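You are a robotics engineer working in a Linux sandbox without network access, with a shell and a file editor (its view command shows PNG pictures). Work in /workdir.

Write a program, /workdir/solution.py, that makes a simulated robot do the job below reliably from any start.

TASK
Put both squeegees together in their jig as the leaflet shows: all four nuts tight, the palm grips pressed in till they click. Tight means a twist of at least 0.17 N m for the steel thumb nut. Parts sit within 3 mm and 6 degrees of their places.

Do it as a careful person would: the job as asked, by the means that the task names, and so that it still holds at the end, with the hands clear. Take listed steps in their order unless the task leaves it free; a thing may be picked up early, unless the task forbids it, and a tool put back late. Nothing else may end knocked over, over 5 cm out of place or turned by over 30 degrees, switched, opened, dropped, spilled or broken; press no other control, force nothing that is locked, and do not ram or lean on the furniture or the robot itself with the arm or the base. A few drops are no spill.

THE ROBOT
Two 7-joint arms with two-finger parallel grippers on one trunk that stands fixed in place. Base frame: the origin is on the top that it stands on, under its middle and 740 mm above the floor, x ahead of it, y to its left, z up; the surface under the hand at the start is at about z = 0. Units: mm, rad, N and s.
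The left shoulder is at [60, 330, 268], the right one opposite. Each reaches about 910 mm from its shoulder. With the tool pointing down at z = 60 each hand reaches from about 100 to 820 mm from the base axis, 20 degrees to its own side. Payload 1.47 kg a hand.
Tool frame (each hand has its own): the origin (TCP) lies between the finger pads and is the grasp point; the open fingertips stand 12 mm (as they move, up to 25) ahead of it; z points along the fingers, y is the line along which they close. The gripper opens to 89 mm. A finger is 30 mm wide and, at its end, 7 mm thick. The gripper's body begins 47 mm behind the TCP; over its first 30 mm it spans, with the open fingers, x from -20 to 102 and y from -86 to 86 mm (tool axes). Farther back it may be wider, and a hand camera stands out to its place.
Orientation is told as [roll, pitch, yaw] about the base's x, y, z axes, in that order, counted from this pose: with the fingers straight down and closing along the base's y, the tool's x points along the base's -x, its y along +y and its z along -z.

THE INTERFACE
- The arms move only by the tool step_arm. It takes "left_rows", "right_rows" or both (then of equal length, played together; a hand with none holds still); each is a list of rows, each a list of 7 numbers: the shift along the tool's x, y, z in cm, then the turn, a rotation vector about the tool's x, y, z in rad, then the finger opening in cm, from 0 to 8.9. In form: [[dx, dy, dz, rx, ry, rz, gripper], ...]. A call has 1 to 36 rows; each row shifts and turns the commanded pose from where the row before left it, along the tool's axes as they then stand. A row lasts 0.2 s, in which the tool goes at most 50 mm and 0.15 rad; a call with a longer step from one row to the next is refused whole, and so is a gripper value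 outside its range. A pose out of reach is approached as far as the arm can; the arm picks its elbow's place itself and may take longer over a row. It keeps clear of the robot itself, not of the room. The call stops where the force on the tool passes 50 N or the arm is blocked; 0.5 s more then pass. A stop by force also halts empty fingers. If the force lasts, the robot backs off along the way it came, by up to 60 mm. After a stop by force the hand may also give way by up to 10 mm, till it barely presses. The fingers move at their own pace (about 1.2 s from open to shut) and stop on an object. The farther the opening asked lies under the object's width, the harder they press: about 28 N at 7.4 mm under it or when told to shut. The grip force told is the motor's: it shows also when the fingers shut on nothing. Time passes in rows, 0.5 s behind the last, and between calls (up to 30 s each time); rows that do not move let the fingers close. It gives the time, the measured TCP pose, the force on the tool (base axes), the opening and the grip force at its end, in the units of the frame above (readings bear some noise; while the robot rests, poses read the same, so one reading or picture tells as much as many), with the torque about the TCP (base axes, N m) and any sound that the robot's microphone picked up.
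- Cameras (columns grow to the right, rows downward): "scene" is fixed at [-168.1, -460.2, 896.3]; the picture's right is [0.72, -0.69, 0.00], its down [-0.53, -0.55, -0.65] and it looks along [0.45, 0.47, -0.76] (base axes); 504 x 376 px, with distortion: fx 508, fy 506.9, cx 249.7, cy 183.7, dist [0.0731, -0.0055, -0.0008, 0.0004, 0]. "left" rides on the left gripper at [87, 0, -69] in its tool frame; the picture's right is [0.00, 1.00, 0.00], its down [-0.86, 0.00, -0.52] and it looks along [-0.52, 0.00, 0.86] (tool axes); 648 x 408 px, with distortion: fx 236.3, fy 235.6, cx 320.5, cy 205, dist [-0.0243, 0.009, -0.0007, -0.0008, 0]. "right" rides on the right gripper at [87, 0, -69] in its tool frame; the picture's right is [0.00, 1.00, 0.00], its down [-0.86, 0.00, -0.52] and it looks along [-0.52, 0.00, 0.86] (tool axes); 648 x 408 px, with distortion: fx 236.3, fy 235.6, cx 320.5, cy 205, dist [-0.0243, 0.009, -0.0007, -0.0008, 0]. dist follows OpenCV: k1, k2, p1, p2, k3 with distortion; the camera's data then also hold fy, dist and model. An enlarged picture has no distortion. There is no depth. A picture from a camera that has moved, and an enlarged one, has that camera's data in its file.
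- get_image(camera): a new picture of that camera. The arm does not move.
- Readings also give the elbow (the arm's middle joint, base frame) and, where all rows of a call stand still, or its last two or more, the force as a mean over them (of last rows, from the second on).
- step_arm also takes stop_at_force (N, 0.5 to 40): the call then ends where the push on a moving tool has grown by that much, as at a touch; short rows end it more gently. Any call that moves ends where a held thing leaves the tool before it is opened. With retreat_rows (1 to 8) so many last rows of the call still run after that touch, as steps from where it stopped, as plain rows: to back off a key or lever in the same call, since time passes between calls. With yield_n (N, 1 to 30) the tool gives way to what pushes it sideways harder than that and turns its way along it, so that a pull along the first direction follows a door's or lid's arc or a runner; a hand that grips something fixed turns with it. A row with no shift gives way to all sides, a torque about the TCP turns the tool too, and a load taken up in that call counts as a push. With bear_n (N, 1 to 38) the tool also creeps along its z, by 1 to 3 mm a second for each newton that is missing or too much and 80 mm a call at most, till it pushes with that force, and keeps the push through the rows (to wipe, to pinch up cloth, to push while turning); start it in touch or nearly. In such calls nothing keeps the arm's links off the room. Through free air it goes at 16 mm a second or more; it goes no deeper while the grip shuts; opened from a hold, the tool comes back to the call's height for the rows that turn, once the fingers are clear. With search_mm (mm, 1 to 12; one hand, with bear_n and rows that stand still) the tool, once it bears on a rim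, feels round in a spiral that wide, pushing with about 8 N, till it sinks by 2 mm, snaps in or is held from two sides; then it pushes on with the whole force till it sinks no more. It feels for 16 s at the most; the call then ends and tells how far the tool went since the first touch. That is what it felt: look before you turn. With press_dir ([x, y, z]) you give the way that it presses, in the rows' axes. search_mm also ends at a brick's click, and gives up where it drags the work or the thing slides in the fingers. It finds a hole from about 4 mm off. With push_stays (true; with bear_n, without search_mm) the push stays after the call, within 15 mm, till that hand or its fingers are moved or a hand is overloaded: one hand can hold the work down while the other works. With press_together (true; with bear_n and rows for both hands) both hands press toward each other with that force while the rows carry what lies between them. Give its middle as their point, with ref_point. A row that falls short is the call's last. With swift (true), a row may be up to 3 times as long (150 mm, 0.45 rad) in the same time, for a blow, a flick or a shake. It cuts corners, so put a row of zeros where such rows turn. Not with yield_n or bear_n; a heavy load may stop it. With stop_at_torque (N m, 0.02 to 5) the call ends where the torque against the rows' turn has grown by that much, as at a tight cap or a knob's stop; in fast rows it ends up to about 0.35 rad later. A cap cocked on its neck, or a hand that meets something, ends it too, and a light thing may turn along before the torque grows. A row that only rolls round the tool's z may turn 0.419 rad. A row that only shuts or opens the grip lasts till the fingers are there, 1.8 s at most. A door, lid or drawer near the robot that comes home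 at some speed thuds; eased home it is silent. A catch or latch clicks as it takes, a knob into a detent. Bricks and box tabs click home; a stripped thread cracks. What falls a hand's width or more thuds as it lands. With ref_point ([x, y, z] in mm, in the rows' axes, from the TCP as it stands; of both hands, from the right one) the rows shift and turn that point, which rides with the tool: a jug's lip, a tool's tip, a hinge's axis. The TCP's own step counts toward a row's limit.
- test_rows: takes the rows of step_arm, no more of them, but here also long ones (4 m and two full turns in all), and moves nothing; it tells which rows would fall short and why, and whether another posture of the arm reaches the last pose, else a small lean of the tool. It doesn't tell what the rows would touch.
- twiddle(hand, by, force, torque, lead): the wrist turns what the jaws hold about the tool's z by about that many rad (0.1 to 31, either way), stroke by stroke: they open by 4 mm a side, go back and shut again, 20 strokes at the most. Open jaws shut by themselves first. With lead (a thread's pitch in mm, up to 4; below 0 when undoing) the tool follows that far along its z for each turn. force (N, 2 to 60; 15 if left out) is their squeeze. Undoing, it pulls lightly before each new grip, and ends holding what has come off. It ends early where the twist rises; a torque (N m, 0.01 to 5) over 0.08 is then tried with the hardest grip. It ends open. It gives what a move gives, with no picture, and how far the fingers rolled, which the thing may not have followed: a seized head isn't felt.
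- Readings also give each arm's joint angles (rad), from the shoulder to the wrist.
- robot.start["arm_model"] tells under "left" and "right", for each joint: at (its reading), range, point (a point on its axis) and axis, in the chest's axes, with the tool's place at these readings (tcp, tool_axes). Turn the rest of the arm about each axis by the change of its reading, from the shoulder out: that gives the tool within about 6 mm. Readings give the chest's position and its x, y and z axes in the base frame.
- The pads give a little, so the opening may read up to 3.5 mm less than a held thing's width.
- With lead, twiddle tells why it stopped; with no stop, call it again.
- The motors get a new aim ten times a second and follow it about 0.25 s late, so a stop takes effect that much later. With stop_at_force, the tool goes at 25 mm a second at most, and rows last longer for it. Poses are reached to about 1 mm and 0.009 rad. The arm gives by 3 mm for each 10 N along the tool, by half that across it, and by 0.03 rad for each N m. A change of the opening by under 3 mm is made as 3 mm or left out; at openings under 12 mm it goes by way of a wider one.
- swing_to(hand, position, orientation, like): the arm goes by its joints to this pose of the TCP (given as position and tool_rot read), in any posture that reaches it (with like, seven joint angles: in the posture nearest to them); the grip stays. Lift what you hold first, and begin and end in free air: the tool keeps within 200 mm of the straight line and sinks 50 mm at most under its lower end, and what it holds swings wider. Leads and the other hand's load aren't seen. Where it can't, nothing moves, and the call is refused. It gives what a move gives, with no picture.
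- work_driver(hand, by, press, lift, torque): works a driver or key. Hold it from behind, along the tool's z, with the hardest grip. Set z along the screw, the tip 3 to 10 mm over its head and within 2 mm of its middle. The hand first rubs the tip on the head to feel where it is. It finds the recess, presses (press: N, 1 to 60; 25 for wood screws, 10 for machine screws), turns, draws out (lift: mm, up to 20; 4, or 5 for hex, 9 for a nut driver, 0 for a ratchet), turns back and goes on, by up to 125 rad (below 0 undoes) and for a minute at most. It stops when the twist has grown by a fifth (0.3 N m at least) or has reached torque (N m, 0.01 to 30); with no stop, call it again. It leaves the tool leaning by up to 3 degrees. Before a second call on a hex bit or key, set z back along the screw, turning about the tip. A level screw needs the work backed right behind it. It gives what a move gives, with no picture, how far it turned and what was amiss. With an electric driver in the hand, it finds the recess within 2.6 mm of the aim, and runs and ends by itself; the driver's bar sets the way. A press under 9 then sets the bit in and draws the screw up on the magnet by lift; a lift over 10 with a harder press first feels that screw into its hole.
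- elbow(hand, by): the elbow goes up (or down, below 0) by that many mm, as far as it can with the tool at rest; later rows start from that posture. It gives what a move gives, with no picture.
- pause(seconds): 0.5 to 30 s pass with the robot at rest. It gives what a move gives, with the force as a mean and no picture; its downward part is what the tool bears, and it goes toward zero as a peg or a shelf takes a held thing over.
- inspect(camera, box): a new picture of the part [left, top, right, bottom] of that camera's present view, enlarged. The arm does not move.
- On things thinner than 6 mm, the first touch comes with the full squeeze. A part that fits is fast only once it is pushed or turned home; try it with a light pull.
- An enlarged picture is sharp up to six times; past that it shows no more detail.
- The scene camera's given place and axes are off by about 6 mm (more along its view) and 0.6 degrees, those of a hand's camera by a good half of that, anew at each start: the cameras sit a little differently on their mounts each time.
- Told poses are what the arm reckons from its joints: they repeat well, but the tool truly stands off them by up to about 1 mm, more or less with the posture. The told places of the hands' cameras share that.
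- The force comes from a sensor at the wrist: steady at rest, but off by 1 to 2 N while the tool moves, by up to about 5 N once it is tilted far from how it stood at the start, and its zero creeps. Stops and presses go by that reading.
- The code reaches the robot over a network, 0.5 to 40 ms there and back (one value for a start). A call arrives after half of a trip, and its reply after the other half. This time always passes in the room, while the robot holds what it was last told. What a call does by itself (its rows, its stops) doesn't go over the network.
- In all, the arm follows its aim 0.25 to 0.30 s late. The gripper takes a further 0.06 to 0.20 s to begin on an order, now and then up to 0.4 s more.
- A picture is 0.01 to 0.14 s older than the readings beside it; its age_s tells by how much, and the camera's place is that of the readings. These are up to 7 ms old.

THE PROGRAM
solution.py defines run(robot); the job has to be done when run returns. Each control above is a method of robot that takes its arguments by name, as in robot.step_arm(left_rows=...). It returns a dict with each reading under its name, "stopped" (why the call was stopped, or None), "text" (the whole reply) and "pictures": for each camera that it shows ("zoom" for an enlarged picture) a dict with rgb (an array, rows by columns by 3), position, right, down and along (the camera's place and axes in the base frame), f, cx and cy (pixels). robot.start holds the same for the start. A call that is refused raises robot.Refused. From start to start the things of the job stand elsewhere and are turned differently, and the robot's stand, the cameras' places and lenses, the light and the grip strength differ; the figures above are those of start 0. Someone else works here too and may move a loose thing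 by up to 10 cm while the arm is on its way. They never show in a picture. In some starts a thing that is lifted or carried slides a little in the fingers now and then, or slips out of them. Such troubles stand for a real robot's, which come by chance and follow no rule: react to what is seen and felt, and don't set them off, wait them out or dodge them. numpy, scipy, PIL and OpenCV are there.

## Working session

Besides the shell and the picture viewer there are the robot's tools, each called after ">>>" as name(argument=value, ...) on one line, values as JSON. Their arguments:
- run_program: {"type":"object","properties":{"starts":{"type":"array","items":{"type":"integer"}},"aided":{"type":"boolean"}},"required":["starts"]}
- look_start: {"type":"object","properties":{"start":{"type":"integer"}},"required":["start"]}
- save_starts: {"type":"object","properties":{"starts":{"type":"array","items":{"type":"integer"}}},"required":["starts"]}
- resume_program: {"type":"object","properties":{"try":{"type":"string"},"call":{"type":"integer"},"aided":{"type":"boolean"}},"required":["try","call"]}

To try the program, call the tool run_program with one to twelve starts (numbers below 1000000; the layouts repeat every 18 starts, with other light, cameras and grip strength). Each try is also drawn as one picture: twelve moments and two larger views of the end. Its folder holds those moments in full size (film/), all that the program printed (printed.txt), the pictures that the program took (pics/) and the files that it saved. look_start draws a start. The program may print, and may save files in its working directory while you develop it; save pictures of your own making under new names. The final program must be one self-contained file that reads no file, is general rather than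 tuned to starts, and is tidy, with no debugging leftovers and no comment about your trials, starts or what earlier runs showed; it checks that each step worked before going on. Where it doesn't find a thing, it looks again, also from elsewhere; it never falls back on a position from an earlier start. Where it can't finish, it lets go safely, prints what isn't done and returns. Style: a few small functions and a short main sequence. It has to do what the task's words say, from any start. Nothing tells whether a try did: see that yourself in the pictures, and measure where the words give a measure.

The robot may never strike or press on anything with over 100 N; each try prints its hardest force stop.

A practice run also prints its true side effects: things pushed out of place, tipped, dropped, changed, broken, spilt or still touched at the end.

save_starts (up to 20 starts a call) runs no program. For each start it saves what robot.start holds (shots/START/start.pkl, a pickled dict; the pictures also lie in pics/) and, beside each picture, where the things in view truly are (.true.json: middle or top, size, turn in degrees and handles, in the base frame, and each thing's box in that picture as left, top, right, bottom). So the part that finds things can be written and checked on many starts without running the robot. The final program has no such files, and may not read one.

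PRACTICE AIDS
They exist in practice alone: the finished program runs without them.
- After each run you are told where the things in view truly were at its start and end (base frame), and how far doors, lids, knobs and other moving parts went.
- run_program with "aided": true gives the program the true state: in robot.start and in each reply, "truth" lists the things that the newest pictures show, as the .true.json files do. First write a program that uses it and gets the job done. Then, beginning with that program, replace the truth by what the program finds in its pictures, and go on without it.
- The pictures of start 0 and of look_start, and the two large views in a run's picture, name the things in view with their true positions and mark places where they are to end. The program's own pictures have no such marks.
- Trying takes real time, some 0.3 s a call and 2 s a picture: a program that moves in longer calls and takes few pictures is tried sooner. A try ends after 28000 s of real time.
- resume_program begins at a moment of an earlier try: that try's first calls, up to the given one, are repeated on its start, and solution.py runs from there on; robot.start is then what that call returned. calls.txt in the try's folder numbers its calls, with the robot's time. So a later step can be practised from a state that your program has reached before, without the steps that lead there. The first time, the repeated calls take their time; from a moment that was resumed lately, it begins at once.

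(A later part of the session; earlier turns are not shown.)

```bash
cd /workdir && cat runs/031_start13/near.txt
```

```text
[  60. -330.] [-0.1, -0.1, 268.0] [[1.0, 0.0, 0.0], [0.0, 1.0, 0.0], [0.0, 0.0, 1.0]]
right -0.8 -0.7 37 ['87', '94', '103', '105', '105', '105', '105', 'ok', 'ok', 'ok', 'ok']
right -0.8 -0.7 23 ['88', '95', '103', '106', '106', '106', '106', 'ok', 'ok', 'ok', 'ok']
right -0.8 -0.5 37 ['90', '95', '100', '104', '104', '104', '104', 'ok', 'ok', 'ok', 'ok']
right -0.8 -0.5 23 ['91', '95', '100', '105', '105', '105', '105', 'ok', 'ok', 'ok', 'ok']
right -0.8 1.05 37 ['91', '104', '107', '107', '107', '107', '107', 'ok', 'ok', 'ok', 'ok']
right -0.8 1.05 23 ['91', '105', '108', '108', '108', '108', '108', 'ok', 'ok', 'ok', 'ok']
right 0.3 -0.7 37 ['91', '98', '107', '108', '108', '108', '108', '108', 'ok', 'ok', 'ok']
right 0.3 -0.7 23 ['92', '99', '108', '110', '110', '110', '110', '110', 'ok', 'ok', 'ok']
right 0.3 -0.5 37 ['93', '98', '103', '107', '107', '107', '107', 'ok', 'ok', 'ok', 'ok']
right 0.3 -0.5 23 ['94', '99', '104', '108', '108', '108', '108', 'ok', 'ok', 'ok', 'ok']
right 0.3 1.05 37 ['93', '107', '109', '109', '109', '109', '110', 'ok', 'ok', 'ok', 'ok']
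right 0.3 1.05 23 ['94', '108', '111', '111', '111', '111', '111', 'ok', 'ok', 'ok', 'ok']
right 1.2 -0.7 37 ['ok', '89', '98', '100', '100', '100', '100', 'ok', 'ok', 'ok', 'ok']
right 1.2 -0.7 23 ['ok', '89', '98', '101', '101', '101', '101', 'ok', 'ok', 'ok', 'ok']
right 1.2 -0.5 37 ['85', '90', '95', '99', '99', '99', '99', 'ok', 'ok', 'ok', 'ok']
right 1.2 -0.5 23 ['85', '90', '95', '99', '99', '100', '100', 'ok', 'ok', 'ok', 'ok']
right 1.2 1.05 37 ['84', '98', '101', '101', '101', '101', '101', '100', 'ok', 'ok', 'ok']
right 1.2 1.05 23 ['84', '98', '102', '102', '102', '102', '102', '101', 'ok', 'ok', 'ok']
left 0.64 -0.7 37 ['90', '97', '106', '108', '108', '108', '108', 'ok', 'ok', 'ok', 'ok']
left 0.64 -0.7 23 ['91', '98', '106', '109', '109', '109', '109', 'ok', 'ok', 'ok', 'ok']
left 0.64 -0.5 37 ['93', '98', '103', '107', '107', '107', '107', '107', 'ok', 'ok', 'ok']
left 0.64 -0.5 23 ['94', '98', '104', '108', '108', '108', '108', '108', 'ok', 'ok', 'ok']
left 0.64 1.05 37 ['93', '107', '109', '109', '109', '109', '109', 'ok', 'ok', 'ok', 'ok']
left 0.64 1.05 23 ['93', '107', '111', '111', '111', '111', '111', 'ok', 'ok', 'ok', 'ok']
left -1.1 -0.7 37 ['85', '92', '100', '103', '103', '102', '102', '102', 'ok', 'ok', 'ok']
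left -1.1 -0.7 23 ['85', '92', '100', '103', '103', '103', '103', '103', 'ok', 'ok', 'ok']
left -1.1 -0.5 37 ['87', '92', '97', '102', '102', '102', '101', '101', 'ok', 'ok', 'ok']
left -1.1 -0.5 23 ['88', '92', '97', '102', '102', '102', '102', '102', 'ok', 'ok', 'ok']
left -1.1 1.05 37 ['88', '102', '104', '104', '104', '104', '104', 'ok', 'ok', 'ok', 'ok']
left -1.1 1.05 23 ['88', '102', '105', '105', '105', '105', '105', 'ok', 'ok', 'ok', 'ok']
```

```bash
cd /workdir && awk '/^\[1837 /{f=1} f' runs/029_start13/log.txt | cut -c1-230 | grep -v "in hand\|~ elbow" | head -70
```

```text
[1837 1184s]   picked: w 26.0 hold off [ 0.1 -0.  -0.6]r[-0.1  0.1 -0.2]
[1840 1187s] DROPPED palm grip row 2 at [344.4  20.7 107.4] y-85.3
[1841 1189s]   sight failed 0.81
[1841 1189s] TROUBLE the palm grip slipped out of the fingers at [344.4  20.7 107.4] y-85.3
[1847 1195s] LANDED palm grip left at [345.  21.  61.] true {'centre': [335.0, -20.0, 48.0], 'size': [80.0, 26.0, 16.0], 'yaw': -90.0, 'tilt': 0, 'foot_top_z': [40.0, 56.0]}
[1853 1200s] LANDEDVIEW palm grip [335.0, -20.0, 48.0] -90.0 0
[1853 1200s] FIND palm grip
[1858 1204s] examine palm grip [345.  21.  61.] 2.0 right -> [352.4  10.1  66.1] y102.5 lean[  0.9 103. ] sc 0.62 | true d[25.2 30.1 16.3] y-90.0 tilt0
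[1860 1204s]  plan right open 89 cost 4.1+1.8+0.0 from [365.3   7.6  73.7] y-178.8 lean[12.9 40. ] to [384.4 184.8  36. ] y-120.0 lean[ 24.8 -14.3] ASIDE calls 2
[1864 1219s]   last look 0.48
[1864 1219s] TROUBLE the palm grip is no longer where it was at [365.4   7.9 118.8] y-178.7 lean[13.2 39.9]
[1864 1219s] FIND palm grip
[1869 1224s] examine palm grip [360.  10.  64.] 1.9 right -> None
[1879 1271s] examine palm grip [278. 115.  29.] 1.9 right -> None
[1907 1312s] survey ['[565.4 -29.3   0. ] y-89.3 lean[-0.3 26.4]'] jig ; short ho ; long hol ; orange r ; green ru ; short cl ; long cla ; palm gri 0.73 0.38 0.37; thumb nu 0.91 0.84 0.63 0.59 0.59
[1912 1324s] examine palm grip [274. 116.  17.] 0.73 right -> None
[1922 1335s] examine palm grip [278. 110.  17.] 0.7 right -> None
[1950 1370s] survey ['[561.4 -31.3   0. ] y-89.3 lean[-0.3 26.4]'] jig ; short ho ; long hol ; orange r ; green ru ; short cl 0.35; long cla ; palm gri 0.81 0.36 0.36; thumb nu 0.94 0.91 0.68 0.59 0.58
[1955 1382s] examine palm grip [360.  10.  64.] 2.0 right -> None
[1965 1429s] examine palm grip [278. 115.  29.] 1.9 right -> [270.5 118.   28. ] y61.4 lean[30.4 81.9] sc 1.10 | true d[ 1.  -0.7  0.4] y-111.0 tilt87
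[1969 1446s]  plan left open 89 cost 4.1+0.0+0.0 from [284.8 114.   37.3] y157.8 lean[-0.3 21.6] to [ 387.2 -226.2   35.6] y120.0 lean[-40.4 -23.3] ASIDE calls 4
[1974 1453s]   last look [1.5 0.1 0.8]r[ 0.2 -1.4 -0.1] sc 0.95
[1980 1464s]   picked: w 80.0 hold off [-0.7 -0.1  0.7]r[-0.  -0.3 -0. ]
[1984 1473s]    lowered True over goal 16.4 part vs seat [209.1 -67.9 -25.3]r[ 12.3  21.  118.9]
[1986 1476s] FIND palm grip
[1991 1481s] examine palm grip [458. -21.  48.] 2.0 left -> [480.  -17.4  59.3] y-90.4 lean[ -0.6 -97.3] sc 0.66 | true d[137.1   2.6  10.3] y-90.0 tilt0
[1993 1481s]  plan left open 89 cost 3.9+0.2+0.0 from [466.5 -17.3  67.8] y179.6 lean[ -0.2 -28.6] to [394.8 361.   35.6] y180.0 lean[ 0.  40.1] ASIDE calls 2
[1997 1494s]   last look [0.1 0.7 5.5]r[-0.   0.2 -0. ] sc 0.53
[2001 1505s] TROUBLE the fingers missed the palm grip at [465.9  -7.8  74.7] y-179.5 lean[  2.  -28.9]
[2002 1506s] FIND palm grip
[2029 1537s] survey ['[563.4 -29.3   0. ] y-89.3 lean[-0.3 26.4]'] jig ; short ho ; long hol ; orange r ; green ru ; short cl ; long cla ; palm gri 0.83 0.40; thumb nu 0.95 0.92 0.61 0.57 0.56
[2034 1549s] examine palm grip [ 388. -232.   17.] 0.83 right -> [ 388.8 -233.5    9.1] y30.4 sc 1.22 | true d[-0.2 -0.5  1.1] y-150.0 tilt0
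[2036 1549s]  plan right open 40 cost 0.0+0.0+0.2 from [ 388.8 -233.5   41.7] y-149.6 to [457.6 -20.7  76.5] y-90.2 seat calls 2
[2040 1555s]   last look [-0.1 -0.  -0. ]r[0.  0.  0.1] sc 0.9
[2046 1566s]   picked: w 26.0 hold off [-0.5 -0.3  0.8]r[-0.  -0.1 -0. ]
[2053 1572s]   sight [-2.6  6.2  0.1]r[ 0.  -0.  -4.8] sc 0.64 load sc 0.76
[2058 1578s]    lowered True over goal 8.5 part vs seat [-0.2  0.4  5.5]r[0.1 0.1 0. ]
[2059 1595s]      ~ step_arm {'bear_n': 10, 'search_mm': 4} | the right went: [-0.4, 0.3, -0.1]
[2059 1595s]    pressed by [ 0.1  0.7 -0.2] part vs seat [-0.9  0.5  5.3]r[ 0.3 -0.1 -0.6]
[2068 1602s]   sight [-0.1 -0.1  0.1]r[ 0.  -0.  -0.1] sc 0.64 load sc 0.8
[2073 1608s]    lowered True over goal 8.1 part vs seat [-0.7  0.6  5.1]r[ 0.2 -0.2  0.4]
[2074 1625s]      ~ step_arm {'bear_n': 10, 'search_mm': 4} | the right went: [0.3, -0.3, -0.3]
[2074 1625s]    pressed by [ 0.6 -0.1 -0.2] part vs seat [-1.   1.2  4.9]r[0.3 0.5 0.3]
[2083 1632s]   sight [ 2.4 -0.   0.1]r[ 0. -0.  0.] sc 0.65 load sc 0.8
[2091 1642s]    lowered True over goal 8.1 part vs seat [-0.4  0.3  5.1]r[-0.   0.1 -0.6]
[2092 1659s]      ~ step_arm {'bear_n': 10, 'search_mm': 4} | the right went: [0.6, -0.5, -0.2]
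[2092 1659s]    pressed by [ 0.8  0.1 -0.2] part vs seat [-0.8  1.3  4.9]r[ 0.4  0.5 -0.5]
[2101 1670s]    lowered True over goal 7.1 z 84.8
[2102 1673s]      ~ step_arm {'bear_n': 38} | 
[2102 1673s]    pressed by [ 2.8  3.6 -0.4] z 84.4
[2105 1676s]    push 3.7 clicks [False, False]
[2108 1680s]    lowered True over goal 7.1 z 84.8
[2109 1683s]      ~ step_arm {'bear_n': 38} | 
[2109 1683s]    pressed by [ 3.2  2.4 -0.3] z 84.5
[2112 1686s]    push 3.8 clicks [False, False]
[2115 1690s]    lowered True over goal 5.9 z 83.6
[2116 1693s]      ~ step_arm {'bear_n': 38} | 
[2116 1693s]    pressed by [ 0.7  0.6 -0.6] z 83.0
[2119 1696s]    push 2.3 clicks [False, False]
[2119 1696s] TROUBLE the palm grip is not fast in its place at [452.5 -82.4 108.1] y-95.6 lean[0.3 0.1]
[2124 1700s] LANDED palm grip left at [465. -21.  53.] true {'centre': [464.0, -22.0, 52.0], 'size': [80.0, 26.0, 16.0], 'yaw': -97.0, 'tilt': 5, 'foot_top_z': [40.0, 63.0]}
[2129 1704s] LANDEDVIEW palm grip [464.0, -22.0, 52.0] -97.0 5
[2129 1704s] FIND palm grip
[2134 1708s] examine palm grip [465. -21.  53.] 2.0 right -> [464.7 -21.6  47. ] y-95.7 sc 0.74 | true d[0.7 0.4 3. ] y-97.0 tilt5
[2139 1721s]   base corrected [ 2.3  0.3 -0. ]r[-0.   0.  -0.4] part [-2.7  0.8  6.8]r[-0.  -0.  -0.3] False
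[2141 1721s]  plan right open 40 cost 0.0+0.2+0.2 from [464.7 -21.6  79.6] y-95.7 to [463.6 -24.2  76.8] y-95.4 seat calls 2
[2145 1726s]   last look [ 1.5 -0.6 -0. ]r[ 0.  -0.  -0.7] sc 0.71
[2149 1734s]   picked: w 26.0 hold off [-0.1  0.3 -0.1]r[-0.  -0.1  0.2]
[2156 1738s]   sight [ 4.1 -0.5  0.2]r[0.  0.  0.4] sc 0.67 load sc 0.76
[2161 1744s]    lowered True over goal 8.0 part vs seat [-1.   0.2  5. ]r[-0.1  0.1 -0.2]
```

```bash
cd /workdir && for s in 15 9; do echo ==== $s; n=$(grep -n "DROPPED palm" runs/029_start$s/log.txt | tail -1 | cut -d: -f1); tail -n +$((n-2)) runs/029_start$s/log.txt | cut -c1-230 | grep -v "in hand\|~ elbow" | head -60; done
```

```text
==== 15
[813 1097s]   last look [0.6 0.3 0. ]r[-0.  -0.  -0.4] sc 0.86
[820 1109s]   picked: w 25.8 hold off [-0.   0.1 -0.3]r[ 0.2 -0.1 -0. ]
[823 1112s] DROPPED palm grip row 6 at [351.9 -72.5 115.6] y-90.1 lean[-20.1  -0.2]
[824 1113s]   sight failed 0.86
[824 1113s] TROUBLE the palm grip slipped out of the fingers at [351.9 -72.5 115.6] y-90.1 lean[-20.1  -0.2]
[831 1121s] LANDED palm grip left at [352. -94.  46.] true {'centre': [320.0, -90.0, 39.0], 'size': [80.0, 26.0, 16.0], 'yaw': -90.0, 'tilt': 141, 'foot_top_z': [24.0, 53.0]}
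[836 1125s] LANDEDVIEW palm grip [320.0, -90.0, 39.0] -90.0 141
[836 1125s] FIND palm grip
[841 1129s] examine palm grip [352. -94.  46.] 2.0 right -> None
[852 1179s] examine palm grip [ 432. -201.   14.] 1.9 right -> None
[881 1219s] survey ['[511.1 -58.6   0. ] y-89.3 lean[-0.3 26.4]'] jig ; short ho ; long hol ; orange r ; green ru ; short cl ; long cla ; palm gri 0.38; thumb nu 0.57 0.50 0.43 0.40 0.40
[910 1258s] survey ['[511.1 -62.6   0. ] y-89.3 lean[-0.3 26.4]'] jig ; short ho 0.37; long hol ; orange r ; green ru ; short cl ; long cla ; palm gri ; thumb nu 0.56 0.50 0.48 0.45 0.44
[915 1271s] examine palm grip [352. -94.  46.] 2.0 right -> None
[925 1320s] examine palm grip [ 392. -199.   15.] 1.9 right -> [ 377.4 -175.2   52.3] y5.2 lean[98.2  0.1] sc 0.64 | true d[ 57.4 -93.1  12.1] y-90.0 tilt141
[927 1320s]  plan right open 89 cost 3.8+0.5+0.0 from [ 376.5 -188.7   60.5] y-89.4 lean[28.7 -5. ] to [ 345.8 -454.4   35.7] y150.0 lean[20.1 34.7] ASIDE calls 2
[932 1340s]   last look [1.8 0.3 3.3]r[ 0.2  2.5 -0.4] sc 0.6
[939 1354s] TROUBLE the fingers missed the palm grip at [ 378.2 -191.8   60.1] y-86.6 lean[28.9 -3.6]
[940 1355s] FIND palm grip
[945 1360s] examine palm grip [407. -70.  48.] 2.0 right -> None
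[957 1416s] examine palm grip [ 506. -184.   49.] 1.9 left -> [ 520.6 -197.6   15.3] y-89.0 lean[ -2.2 127.4] sc 0.68 | true d[ 207.  -107.5  -28.6] y-90.0 tilt141
[957 1416s]  plan None calls 0
[957 1416s] TROUBLE no arm can take the palm grip to its place at [ 444.  -128.8  159.8] y131.0
[957 1416s] FIND palm grip
[962 1430s] examine palm grip [ 380. -186.   51.] 1.9 left -> [ 380.4 -202.9   13.4] y179.9 lean[-162.1    0.4] INV sc 0.61 | true d[  60.4 -110.4  -33.2] y-90.0 tilt141
[964 1430s]  plan left open 89 cost 30.0+1.2+0.0 from [ 380.4 -209.4   12.3] y89.9 to [345.8 136.5  31.8] y150.0 ASIDE calls 2
[968 1445s]   last look [2.4 4.3 1.4]r[-0.   0.  -0.1] sc 0.75
[970 1450s]    lowered True over goal 8.0 z 20.3
[970 1450s] TROUBLE something is in the way of the fingers at the palm grip at [ 378.3 -205.6   20.3] y89.7
[971 1451s] FIND palm grip
[998 1483s] survey ['[511.1 -58.6   0. ] y-89.3 lean[-0.3 26.4]'] jig ; short ho ; long hol ; orange r ; green ru ; short cl ; long cla ; palm gri ; thumb nu 0.59 0.58 0.58 0.54 0.52
[1026 1521s] survey ['[511.1 -58.6   0. ] y-89.3 lean[-0.3 26.4]'] jig ; short ho ; long hol ; orange r ; green ru ; short cl ; long cla ; palm gri ; thumb nu 0.61 0.58 0.57 0.54 0.47
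[1032 1534s] examine palm grip [ 378. -196.    6.] 2.0 right -> [ 394.4 -206.4   16.9] y-180.0 lean[-135.5   -0. ] sc 0.62 | true d[  74.4 -110.8  -27.8] y-90.0 tilt141
[1034 1534s]  plan right open 89 cost 30.0+0.9+0.1 from [ 394.4 -206.8   14.5] y90.0 to [ 345.2 -454.    31.8] y150.0 ASIDE calls 2
[1038 1548s]   last look [-1.4 -3.5 -3.4]r[ 0. -0.  0.] sc 0.62
[1042 1556s]    lowered True over goal 6.3 z 20.8
[1042 1556s] TROUBLE something is in the way of the fingers at the palm grip at [ 395.8 -211.5   20.8] y89.9
[1043 1558s] FIND palm grip
[1048 1564s] examine palm grip [407. -70.  48.] 2.0 right -> None
[1057 1613s] examine palm grip [ 512. -179.   57.] 1.9 right -> None
[1062 1619s] examine palm grip [ 396. -206.   11.] 1.9 right -> None
[1072 1667s] examine palm grip [ 400. -200.   12.] 1.9 right -> None
[1100 1705s] survey ['[511.1 -58.6   0. ] y-89.3 lean[-0.3 26.4]'] jig ; short ho ; long hol ; orange r ; green ru ; short cl ; long cla ; palm gri 0.38; thumb nu 0.58 0.49 0.43 0.42 0.41
[1130 1746s] survey ['[511.1 -62.6   0. ] y-89.3 lean[-0.3 26.4]'] jig ; short ho ; long hol ; orange r ; green ru ; short cl ; long cla ; palm gri ; thumb nu 0.57 0.52 0.45 0.45 0.36
[1135 1757s] examine palm grip [ 396. -206.   11.] 2.0 right -> None
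[1145 1803s] examine palm grip [ 491. -257.   11.] 1.9 right -> [ 499.  -256.5   16.4] y-96.9 lean[  0.6 -95.7] sc 0.64 | true d[ 171.1 -166.6  -23.4] y-90.0 tilt141
[1147 1803s]  plan right open 89 cost 4.1+0.6+0.0 from [ 485.5 -257.9   25.2] y179.2 lean[  7.2 -28.6] to [ 346.1 -454.5   35.4] y150.0 lean[20.1 34.7] ASIDE calls 2
[1151 1819s]   last look 0.38
[1151 1819s] TROUBLE the palm grip is no longer where it was at [ 485.9 -258.6   69.7] y179.5 lean[  7.1 -28.5]
[1152 1820s] FIND palm grip
[1158 1826s] examine palm grip [407. -70.  48.] 2.0 right -> None
[1170 1881s] examine palm grip [ 506. -181.   51.] 1.9 left -> [ 520.7 -197.4   15.3] y-89.3 lean[ -1.6 126.9] sc 0.65 | true d[ 207.1 -107.3  -28.5] y-90.0 tilt141
[1170 1881s]  plan None calls 0
[1170 1881s] TROUBLE no arm can take the palm grip to its place at [ 442.8 -126.5  161.9] y130.8
[1170 1881s] FIND palm grip
[1177 1900s] examine palm grip [ 491. -257.   16.] 1.9 right -> None
[1187 1946s] examine palm grip [ 436. -206.   17.] 1.9 right -> None
[1197 1966s] examine palm grip [ 527. -197.   11.] 1.9 left -> None
[1206 2009s] examine palm grip [ 553. -228.   26.] 1.9 left -> None
[1233 2037s] survey ['[511.1 -60.6   0. ] y-89.3 lean[-0.3 26.4]'] jig ; short ho ; long hol ; orange r ; green ru ; short cl ; long cla ; palm gri ; thumb nu 0.60 0.58 0.57 0.53 0.53
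[1261 2073s] survey ['[511.1 -60.6   0. ] y-89.3 lean[-0.3 26.4]'] jig ; short ho ; long hol ; orange r ; green ru ; short cl ; long cla ; palm gri ; thumb nu 0.59 0.57 0.56 0.53 0.48
==== 9
[843 1182s]   last look [0.3 0.5 0. ]r[ 0.  -0.  -0.3] sc 0.93
[850 1194s]   picked: w 26.4 hold off [0.3 0.2 0.6]r[-0.2 -0.1  0.3]
[853 1198s] DROPPED palm grip row 11 at [ 350.8 -118.3  107.8] y-89.9 lean[0.3 0.4]
[854 1199s]   sight failed 0.93
[854 1199s] TROUBLE the palm grip slipped out of the fingers at [ 350.8 -118.3  107.8] y-89.9 lean[0.3 0.4]
[860 1205s] LANDED palm grip left at [351. -96.  46.] true {'centre': [320.0, -103.0, 29.0], 'size': [80.0, 26.0, 16.0], 'yaw': -90.0, 'tilt': 166, 'foot_top_z': [18.0, 40.0]}
[865 1209s] LANDEDVIEW palm grip [320.0, -103.0, 29.0] -90.0 166
[865 1209s] FIND palm grip
[870 1213s] examine palm grip [351. -96.  46.] 2.0 right -> None
[880 1259s] examine palm grip [ 321. -102.   39.] 1.9 right -> None
[885 1272s] examine palm grip [ 315. -104.   17.] 0.38 right -> None
[915 1314s] survey ['[514.1 -71.8   0. ] y-89.3 lean[-0.3 26.4]'] jig ; short ho ; long hol ; orange r ; green ru ; short cl ; long cla ; palm gri 0.39; thumb nu 0.54 0.52 0.43 0.41 0.40
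[945 1354s] survey ['[516.1 -75.8   0. ] y-89.3 lean[-0.3 26.4]'] jig ; short ho ; long hol ; orange r ; green ru ; short cl ; long cla ; palm gri 0.40 0.40 0.37; thumb nu 0.54 0.47 0.45 0.44 0.44
[951 1367s] examine palm grip [351. -96.  46.] 2.0 right -> None
[962 1415s] examine palm grip [ 427. -196.   24.] 1.9 right -> [ 424.8 -167.2   76.6] y-0.1 lean[101.4  -0.2] sc 0.65 | true d[104.8 -72.   46. ] y-90.0 tilt166
[964 1415s]  plan right open 89 cost 3.7+0.5+0.0 from [ 424.8 -180.6   84.1] y-90.1 lean[28.6 -0. ] to [ 345.6 -452.2   35.9] y150.0 lean[20.1 34.7] ASIDE calls 2
[968 1431s]   last look [-0.3  0.6  3.2]r[-0.   0.2 -0. ] sc 0.7
[972 1440s] TROUBLE the fingers missed the palm grip at [ 424.8 -184.2   84. ] y-90.0 lean[28.9  0.1]
[973 1442s] FIND palm grip
[979 1447s] examine palm grip [407. -70.  49.] 2.0 right -> None
[989 1496s] examine palm grip [ 320. -102.   36.] 1.9 right -> None
[994 1508s] examine palm grip [ 313. -106.   17.] 0.36 right -> None
[999 1520s] examine palm grip [ 424. -178.   75.] 1.9 right -> None
[1010 1570s] examine palm grip [ 534. -220.   63.] 1.9 left -> None
[1012 1572s] examine palm grip [ 536. -242.   17.] 0.36 right -> None
[1040 1599s] survey ['[516.1 -75.8   0. ] y-89.3 lean[-0.3 26.4]'] jig ; short ho ; long hol ; orange r ; green ru ; short cl ; long cla ; palm gri 0.37 0.36; thumb nu 0.60 0.60 0.54 0.54 0.40
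[1069 1638s] survey ['[514.1 -73.8   0. ] y-89.3 lean[-0.3 26.4]'] jig ; short ho ; long hol ; orange r ; green ru ; short cl ; long cla ; palm gri 0.37; thumb nu 0.60 0.59 0.54 0.53 0.41
[1075 1649s] examine palm grip [ 424. -178.   75.] 2.0 right -> None
[1086 1698s] examine palm grip [ 533. -220.   65.] 1.9 left -> None
[1091 1705s] examine palm grip [407. -70.  49.] 2.0 left -> None
[1101 1752s] examine palm grip [ 319. -103.   34.] 1.9 left -> None
[1106 1763s] examine palm grip [ 313. -102.   17.] 0.37 left -> None
[1132 1800s] survey ['[514.1 -71.8   0. ] y-89.3 lean[-0.3 26.4]'] jig ; short ho ; long hol ; orange r ; green ru ; short cl ; long cla ; palm gri 0.35; thumb nu 0.52 0.52 0.43 0.39 0.39
[1221 1835s] examine palm grip [42.  0. 17.] 0.35 right -> None
[1250 1876s] survey ['[514.1 -75.8   0. ] y-89.3 lean[-0.3 26.4]'] jig ; short ho ; long hol ; orange r ; green ru ; short cl ; long cla ; palm gri 0.39; thumb nu 0.59 0.53 0.53 0.48 0.47
[1255 1887s] examine palm grip [ 320. -104.   17.] 0.39 right -> None
[1255 1887s] FAILED no palm grip is to be seen
[1255 1887s] PRINT Stopped: no palm grip is to be seen
[1255 1887s] PRINT Both squeegees are put together.
[1257 1900s] END {'step_arm': 580, 'test_rows': 388, 'inspect': 254, 'elbow': 35} {'step_arm': 1262, 'test_rows': 356, 'inspect': 183, 'elbow': 34} real 3073s cpu 832
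```

```bash
cd /workdir && cat src/b_search.py; cat mm.py
```

```text
# ---------------------------------------------------------------- finding things by colour and outline

CELL = 2.0


def colour_maps(view):
    """How far each pixel is of each colour, told against the warm tone of the wood."""
    plain = view.tones.transpose(2, 0, 1) - 20
    red, green, blue = np.log(plain + 8)
    cool, leafy = blue - red, green - (red + blue) / 2
    woody = cool[(cool > -0.9) & (cool < 0) & (np.abs(leafy - 0.04) < 0.07)]
    cool = cool - (np.percentile(woody, 20) + 0.03 if woody.size > 0.05 * cool.size else -0.45)
    above = lambda value, limit, soft=0.16: np.clip((value - limit) / soft + 0.5, 0, 1).astype(np.float32)
    glaring = above(plain[1] - plain[2], 68, 20) * (plain[0] > plain[1] - 5)     # orange in too much light
    return {"grey": above(cool, 0.2) * above(-cool, -0.75) * above(-leafy, -0.25),
            "blue": above(cool, 0.72),
            "green": above(leafy, 0.33) * above(cool, 0.0),
            "orange": np.maximum(above(-cool, 0.28) * above(leafy, 0.04, 0.05), glaring)}


def plan_view(views, middle, radius, height):
    """The colour maps as seen from above, on a square grid at this height, averaged over the views."""
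    ticks = np.arange(-radius, radius + 1, CELL)
    points = np.stack([*np.meshgrid(middle[0] + ticks, middle[1] + ticks), np.full((len(ticks),) * 2, height)], -1)
    coarse = points[::4, ::4]
    count = np.full(points.shape[:2], 0.01, np.float32)
    sums = defaultdict(lambda: np.full_like(count, 0.0035))
    for view in views:
        shown = view.shows(coarse.reshape(-1, 3)).reshape(coarse.shape[:2])
        shown = np.kron(shown, np.ones((4, 4), bool))[:len(ticks), :len(ticks)]
        pixels = view.project(points)
        count += shown
        for name, image in colour_maps(view).items():
            sums[name] += shown * view.sample(image, pixels)
    maps = defaultdict(lambda: np.zeros_like(count), {name: image / count for name, image in sums.items()})
    maps["blue"] = cv2.morphologyEx(maps["blue"], cv2.MORPH_CLOSE, np.ones((9, 9)))     # over the pockets' walls
    return maps


def outline_match(image, length, width, open_back):
    """For each cell: how well a filled rectangle that lies along the rows there stands out."""
    def mean(dx, dy, size_x, size_y):
        blurred = cv2.blur(image, (int(size_x / CELL) | 1, int(size_y / CELL) | 1))
        return np.roll(blurred, (-round(dy / CELL), -round(dx / CELL)), (0, 1))
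    ends = [mean(s * (length / 2 - 5), 0, 6, width - 6) for s in (-1, 1)]
    inside = (mean(0, 0, length - 4, width - 4) + np.minimum(*ends)) / 2
    around = [mean(s * (length / 2 + 8), 0, 8, width) for s in (-1, 1)]
    around += [mean(0, s * (width / 2 + 8), length, 8) for s in ((-1,) if open_back else (-1, 1))]
    return inside - 0.6 * np.mean(around, 0) - 0.4 * np.max(around, 0)


def search(views, kinds, middle, radius, height=20.0):
    """Things of these kinds that seem to lie around middle, the likeliest first."""
    maps = plan_view(views, middle, radius, height)
    found = []
    for kind in kinds:
        image = maps[kind.colour]
        length, width = (20, 20) if kind is NUT else kind.size[:2]
        centre, size = (len(image) - 1) / 2, image.shape
        best, yaws = np.zeros(size, np.float32), np.zeros(size)
        for degrees in np.arange(*((-130, -50) if kind is LEAFLET else (0, 180)), 900 / length):
            turn = cv2.getRotationMatrix2D((centre, centre), degrees, 1)
            match = outline_match(cv2.warpAffine(image, turn, size), length, width, kind is LEAFLET)
            match = cv2.warpAffine(match, turn, size, flags=cv2.WARP_INVERSE_MAP | cv2.INTER_LINEAR)
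            yaws[match > best] = np.radians(degrees)
            best = np.maximum(best, match)
        while best.max() > 0.35:
            row, column = np.unravel_index(best.argmax(), size)
            at = [*(middle[:2] + (np.array([column, row]) - centre) * CELL), height - min(0.7 * kind.size[2], 13)]
            found.append(Thing(kind, flat(at, yaws[row, column]), float(best.max())))
            cv2.circle(best, (int(column), int(row)), int(max(width, length / 2) / CELL), 0, -1)
    return sorted(found, key=lambda thing: -thing.score)


def overturned(kind, frame):
    """The pose of a thing that takes the same room, upside down."""
    return frame @ pose(UP * kind.size[2], spin([0, np.pi, 0]))


def levelled(kind, frame):
    """The pose without the tilts that are too slight to be told from pictures. A nut's y is made level."""
    if kind is not NUT and frame[2, 2] < 0:
        upright = levelled(kind, overturned(kind, frame))
        return upright if kind in PLATES else overturned(kind, upright)
    if kind is NUT:
        slant = next((rest for rest in NUT_SLANTS if abs(slant_of(frame) - rest) < 0.15), slant_of(frame))
        yaw, lean = np.arctan2(frame[1, 2], frame[0, 2]), [0, slant, 0]
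    else:
        lean, yaw = lean_and_yaw(frame)
        lean = lean @ spin(UP * yaw)
        lean *= np.abs(lean) * kind.size[[1, 0, 2]] / 2 > 1.5
    return pose(kind.middle(frame), spin(UP * yaw) @ spin(lean)) @ pose(-UP * kind.size[2] / 2)


def search_near(guess, views, doubt, height=20.0):
    """What the colours show of this kind of thing within doubt (mm) of the guess, the likeliest first."""
    middle = guess.middle()
    found = search(views, [guess.kind], middle, doubt + np.hypot(*guess.kind.size[:2]) / 2 + 20, height)
    return [thing for thing in found if np.linalg.norm(thing.middle()[:2] - middle[:2]) < doubt]


def identify(kind, rough, views, others):
    """The exact pose of a large thing that lies any way round at this rough one, and how well it fits the views."""
    count = 4 if kind is JIG else 1 if kind.reversible else 2
    tries = [fit(kind.shape, rough @ flat([0, 0, 0], 2 * np.pi * k / count), views, 7, lying_play(7, 0.1), others)
             for k in range(count)]
    tries = [fit(kind.shape, frame, views, 2, lying_play(4, 0.1), others) for frame, _ in tries]
    frame, score = max(tries, key=lambda found: found[1])
    points = carry(frame, kind.shape.edges[:, :3])
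    open_share = np.mean([view.shows(points, others).mean() for view in views])
    return Thing(kind, levelled(kind, frame), score * min(1, open_share / 0.35))


def recognise_lying(guess, views, doubt, others):
    """The poses at which the colours show a large thing that lies about level."""
    kind, found = guess.kind, []
    roughs = (rough for height in (20, 12, 30, 42, 54) for rough in search_near(guess, views, doubt, height)[:1]
              if rough.score > 0.62 or kind is JIG)
    for rough in itertools.chain(roughs, [guess] * (guess.score == LEFT_THERE)):
        found.append(identify(kind, rough.frame, views, others))
        if found[-1].score > kind.clear + 0.1:
            break
    return found


# ---------------------------------------------------------------- finding small or fallen things by their edges

BINS = 8


def novelty(view, others):
    """For each pixel: 1, or less where an edge of the other things shows."""
    image, eye = np.ones(view.rgb.shape[:2], np.float32), view.camera[:3, 3]
    for shape, frame in others:
        points, tangents, _ = shape.seen_from(carry(inv(frame), eye))
        shown = view.shows(carry(frame, points), [other for other in others if other[1] is not frame])
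        ends = np.stack([view.project(carry(frame, points + k * tangents))[shown] for k in (-3, 3)], 1)
        cv2.polylines(image, np.int32(ends), False, 0.4, int(2.5 * view.f / np.linalg.norm(frame[:3, 3] - eye)) + 1)
    return image


def edge_maps(view, centre, step, reach):
    """For a window of reach cells around the pixel centre, each step pixels wide: how near each cell lies
    to an edge. There is one map for each direction of edges, one for all of them, and one of the colour sought."""
    cells = np.indices((2 * reach + 1,) * 2)[::-1].transpose(1, 2, 0)
    pixels = centre + step * (cells - reach)
    tones = np.log(view.sample(cv2.GaussianBlur(view.tones, (0, 0), 0.3 * step), pixels))
    grey = tones.mean(2, keepdims=True)
    down, right = np.gradient(np.dstack([grey, 1.15 * (tones - grey)]), axis=(0, 1))
    angle = np.arctan2(2 * (right * down).sum(2), (right ** 2 - down ** 2).sum(2)) / 2
    strength = 2 * np.sqrt((right ** 2 + down ** 2).sum(2))
    inside = ((pixels > 0) & (pixels < view.rgb.shape[1::-1])).all(2)
    normal = np.dstack([np.cos(angle), np.sin(angle)])
    crest = strength >= np.maximum(view.sample(strength, cells + normal), view.sample(strength, cells - normal))
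    clear = inside * crest * strength ** 2 / (strength ** 2 + (0.03 + 2 * np.percentile(strength, 25)) ** 2)
    clear *= view.sample(view.novel, pixels)
    maps = [clear * np.cos(angle - k * np.pi / BINS) ** 8 for k in range(BINS)] + [clear]
    maps = [sum(share * cv2.dilate(image, cv2.getStructuringElement(cv2.MORPH_ELLIPSE, (size, size)))
                for size, share in ((1, 0.2), (3, 0.5), (5, 0.3))) for image in maps]
    return np.float32([*maps, inside * (view.sample(view.tint, pixels) - 1)])


def template(kind, frame, view, grain):
    """The pixels at which the thing's edges would show, with the map and the weight of each.
    Edges beside a small thing count against it, and so does the wrong colour within a large one."""
    eye = carry(inv(frame), view.camera[:3, 3])
    points, tangents, weights = (column[::max(1, int(grain))] for column in kind.shape.seen_from(eye))
    pixels, ahead = (view.project(carry(frame, spots)) for spots in (points, points + tangents))
    bins = np.rint(np.arctan2(*(ahead - pixels).T[::-1]) / np.pi * BINS + BINS / 2).astype(int) % BINS
    if kind.small:
        across = 5 * grain * unit(np.cross(tangents, points - eye))
        spots = np.vstack([points + across, points - across])
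        spots, weight = spots[~kind.shape.hides(spots + 60 * unit(spots - eye), eye, 3 * grain)], -0.6
    else:
        spots, weight = kind.core, 0.6
    return (np.vstack([pixels, view.project(carry(frame, spots))]), np.r_[bins, [BINS + (not kind.small)] * len(spots)],
            np.r_[weights / weights.sum(), np.full(len(spots), weight / max(1, len(spots)))])


def sweep(kind, turns, views, middle, doubt, grain):
    """Tries the thing with each of the turns at all places within doubt (mm along x, y and z) of middle.
    Returns the best place for each turn, the likeliest first."""
    ticks = [np.arange(-reach, reach + 0.1, grain * pitch) for reach, pitch in zip(doubt, (1.5, 1.5, 2.5))]
    shifts = np.stack(np.meshgrid(*ticks), -1).reshape(len(ticks[1]), -1, 3)
    frames = [pose(middle, axes) @ pose(-UP * kind.size[2] / 2) for axes in turns]
    totals = np.zeros((len(frames), *shifts.shape[:2]), np.float32)
    for view in views:
        centre, step = view.project(middle), grain * view.f / np.linalg.norm(middle - view.camera[:3, 3])
        cells = (view.project(middle + shifts) - centre) / step
        span, margin = int(np.abs(cells).max()) + 1, int(0.7 * np.linalg.norm(kind.size) / grain) + 10
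        windows = sliding_window_view(edge_maps(view, centre, step, span + margin), (2 * span + 1,) * 2, (1, 2))
        for frame, total in zip(frames, totals):
            pixels, bins, weights = template(kind, frame, view, grain)
            x, y = np.clip(np.rint((pixels - centre) / step).astype(int) + margin, 0, 2 * margin).T
            match = np.tensordot(np.float32(weights), windows[np.int_(bins), y, x], 1)
            total += view.sample(match, cells + span) / len(views)
    found = [Thing(kind, shifted(frame, shifts.reshape(-1, 3)[total.argmax()]), float(total.max()))
             for frame, total in zip(frames, totals)]
    return sorted(found, key=lambda thing: -thing.score)


def climb(thing, views, grain):
    """Turns and shifts a thing bit by bit, for as long as that makes it match better."""
    sizes = grain * np.array([5.2, 8.8, 4]) / thing.kind.size[[1, 0, 0]]
    steps = [spin(sizes * step) for step in itertools.product((-1, 0, 1), repeat=3)]
    thing = Thing(thing.kind, thing.frame, -1)
    while True:
        turns = thing.frame[:3, :3] @ steps
        better = sweep(thing.kind, turns, views, thing.middle(), np.multiply(grain, [6, 6, 10]), grain)[0]
        if better.score < thing.score + 0.003:
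            return thing
        thing = better


def likely_turns(guess, fallen):
    """The ways that the thing may be turned, in groups. A large one that falls keeps about its heading."""
    kind = guess.kind
    if kind is NUT:
        return [[spin(UP * k * np.pi / 12) @ spin([0, slant, 0])
                 for slant in NUT_SLANTS for k in range(24 if np.sin(slant) > 0.1 else 1)]]
    yaws, pitches = np.degrees(heading(guess.frame)) + np.arange(-30, 31, 5), (-9, 0, 9)
    if kind is PALM_GRIP:
        yaws, pitches = range(0, 180, 6), range(-14, 15, 7)
    return [Rotation.from_euler("ZYX", list(itertools.product(yaws, pitches, [roll])), degrees=True).as_matrix()
            for roll in ((0, -45, 45, 90) if fallen else (0,))]


def sunk(thing, others):
    """The share of the thing's core that would lie within the table or the other things."""
    core = carry(thing.frame, thing.kind.core) + UP * 2
    inside = [shape.distance(carry(inv(frame), core)) == 0 for shape, frame in others]
    return np.any([core[:, 2] < 0, *inside], 0).mean()


def ribbed(frame, views):
    """Whether a palm grip's top shows its ribs (up to 1) or is plain (down to -1); 0 if it is turned away."""
    along, shares = np.arange(-80, 80) * RIB_PITCH / 20, []
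    points = carry(frame, np.stack(np.meshgrid(along, np.arange(-7, 8), 16), -1)[:, :, 0])
    for view in views:
        if unit(view.camera[:3, 3] - frame[:3, 3]) @ frame[:3, 2] > 0.3:
            tones = np.log(view.sample(view.tones, view.project(points))).mean((0, 2))
            tones -= np.polyval(np.polyfit(along, tones, 4), along)
            shares.append(tones.reshape(8, 20).mean(0).var() / (tones.var() + 1e-9))
    return np.clip(4 * max(shares) - 1.4, -1, 1) if shares else 0


def roughly(guess, views, doubt, others, fallen):
    """A few poses within doubt (mm) of the guess at which the edges match best."""
    kind, (x, y, z), count = guess.kind, guess.middle(), int(np.ceil(doubt / 36))
    for view in views:
        view.novel, view.tint = novelty(view, others), colour_maps(view)[kind.colour]
    coarse, *finer = (0.5, 0.5) if kind is NUT else (1.0, 0.5) if kind.small else (2.5, 2.0, 1.0)
    ticks, reach = (2 * np.arange(count) + 1 - count) * doubt / count, (doubt / count, doubt / count, 12)
    tiles = list(itertools.product(x + ticks, y + ticks, (15, 38, 61) if fallen else [max(z, 18)]))
    found = []
    for turns in likely_turns(guess, fallen):
        roughs = [rough for tile in tiles for rough in sweep(kind, turns, views, np.array(tile), reach, coarse)[:8]]
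        found += sorted(roughs, key=lambda rough: sunk(rough, others) / 2 - rough.score)[:1 if found else 4]
    if not (kind.small or kind.reversible):
        found += [Thing(kind, rough.frame @ flat([0, 0, 0], np.pi)) for rough in found]
    for grain in finer:
        found = [climb(rough, views, grain) for rough in found]
    return found


def recognise_by_edges(guess, views, doubt, others, fallen):
    kind, found = guess.kind, []
    for rough in roughly(guess, views, doubt, others, fallen) + [guess] * (guess.score == LEFT_THERE):
        frame, share = fit(kind.shape, rough.frame, views, 1.5, lying_play(3, 0.1), others)
        score = sweep(kind, [frame[:3, :3]], views, kind.middle(frame), (0, 0, 0), 0.5)[0].score
        score += share / 2 + (min(guess.score, 1) - 1) / 5 - sunk(Thing(kind, frame), others) / 2
        if kind is PALM_GRIP:
            frame = max(frame, overturned(kind, frame), key=lambda way: ribbed(way, views))
            score += 0.25 * ribbed(frame, views)
        found.append(Thing(kind, levelled(kind, frame), score))
    return found


def recognise(guess, views, doubt, others, fallen):
    """The thing that two close views show near the guess, or None. If fallen, it may lie at any height and tilt."""
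    found = (recognise_by_edges(guess, views, doubt, others, fallen) if guess.kind.small or fallen
             else recognise_lying(guess, views, doubt, others))
    return max((thing for thing in found if thing.score > guess.kind.clear), key=lambda thing: thing.score, default=None)
import sys,glob,cv2,numpy as np
ims=[]
for a in sys.argv[2:]:
    run,c=a.split(':'); fs=sorted(glob.glob(f'runs/{run}/o*.jpg'),key=lambda f:abs(int(f.split('/o')[-1][:4])-int(c)))
    im=cv2.imread(fs[0]); im=im[:,:im.shape[1]//2]; im=cv2.resize(im,(400,250)); cv2.putText(im,a,(3,14),0,0.5,(0,0,255),1); ims.append(im)
cols=int(sys.argv[1]); ims+=[np.zeros_like(ims[0])]*(-len(ims)%cols)
cv2.imwrite('v/m1.png',np.vstack([np.hstack(ims[k:k+cols]) for k in range(0,len(ims),cols)]))
```

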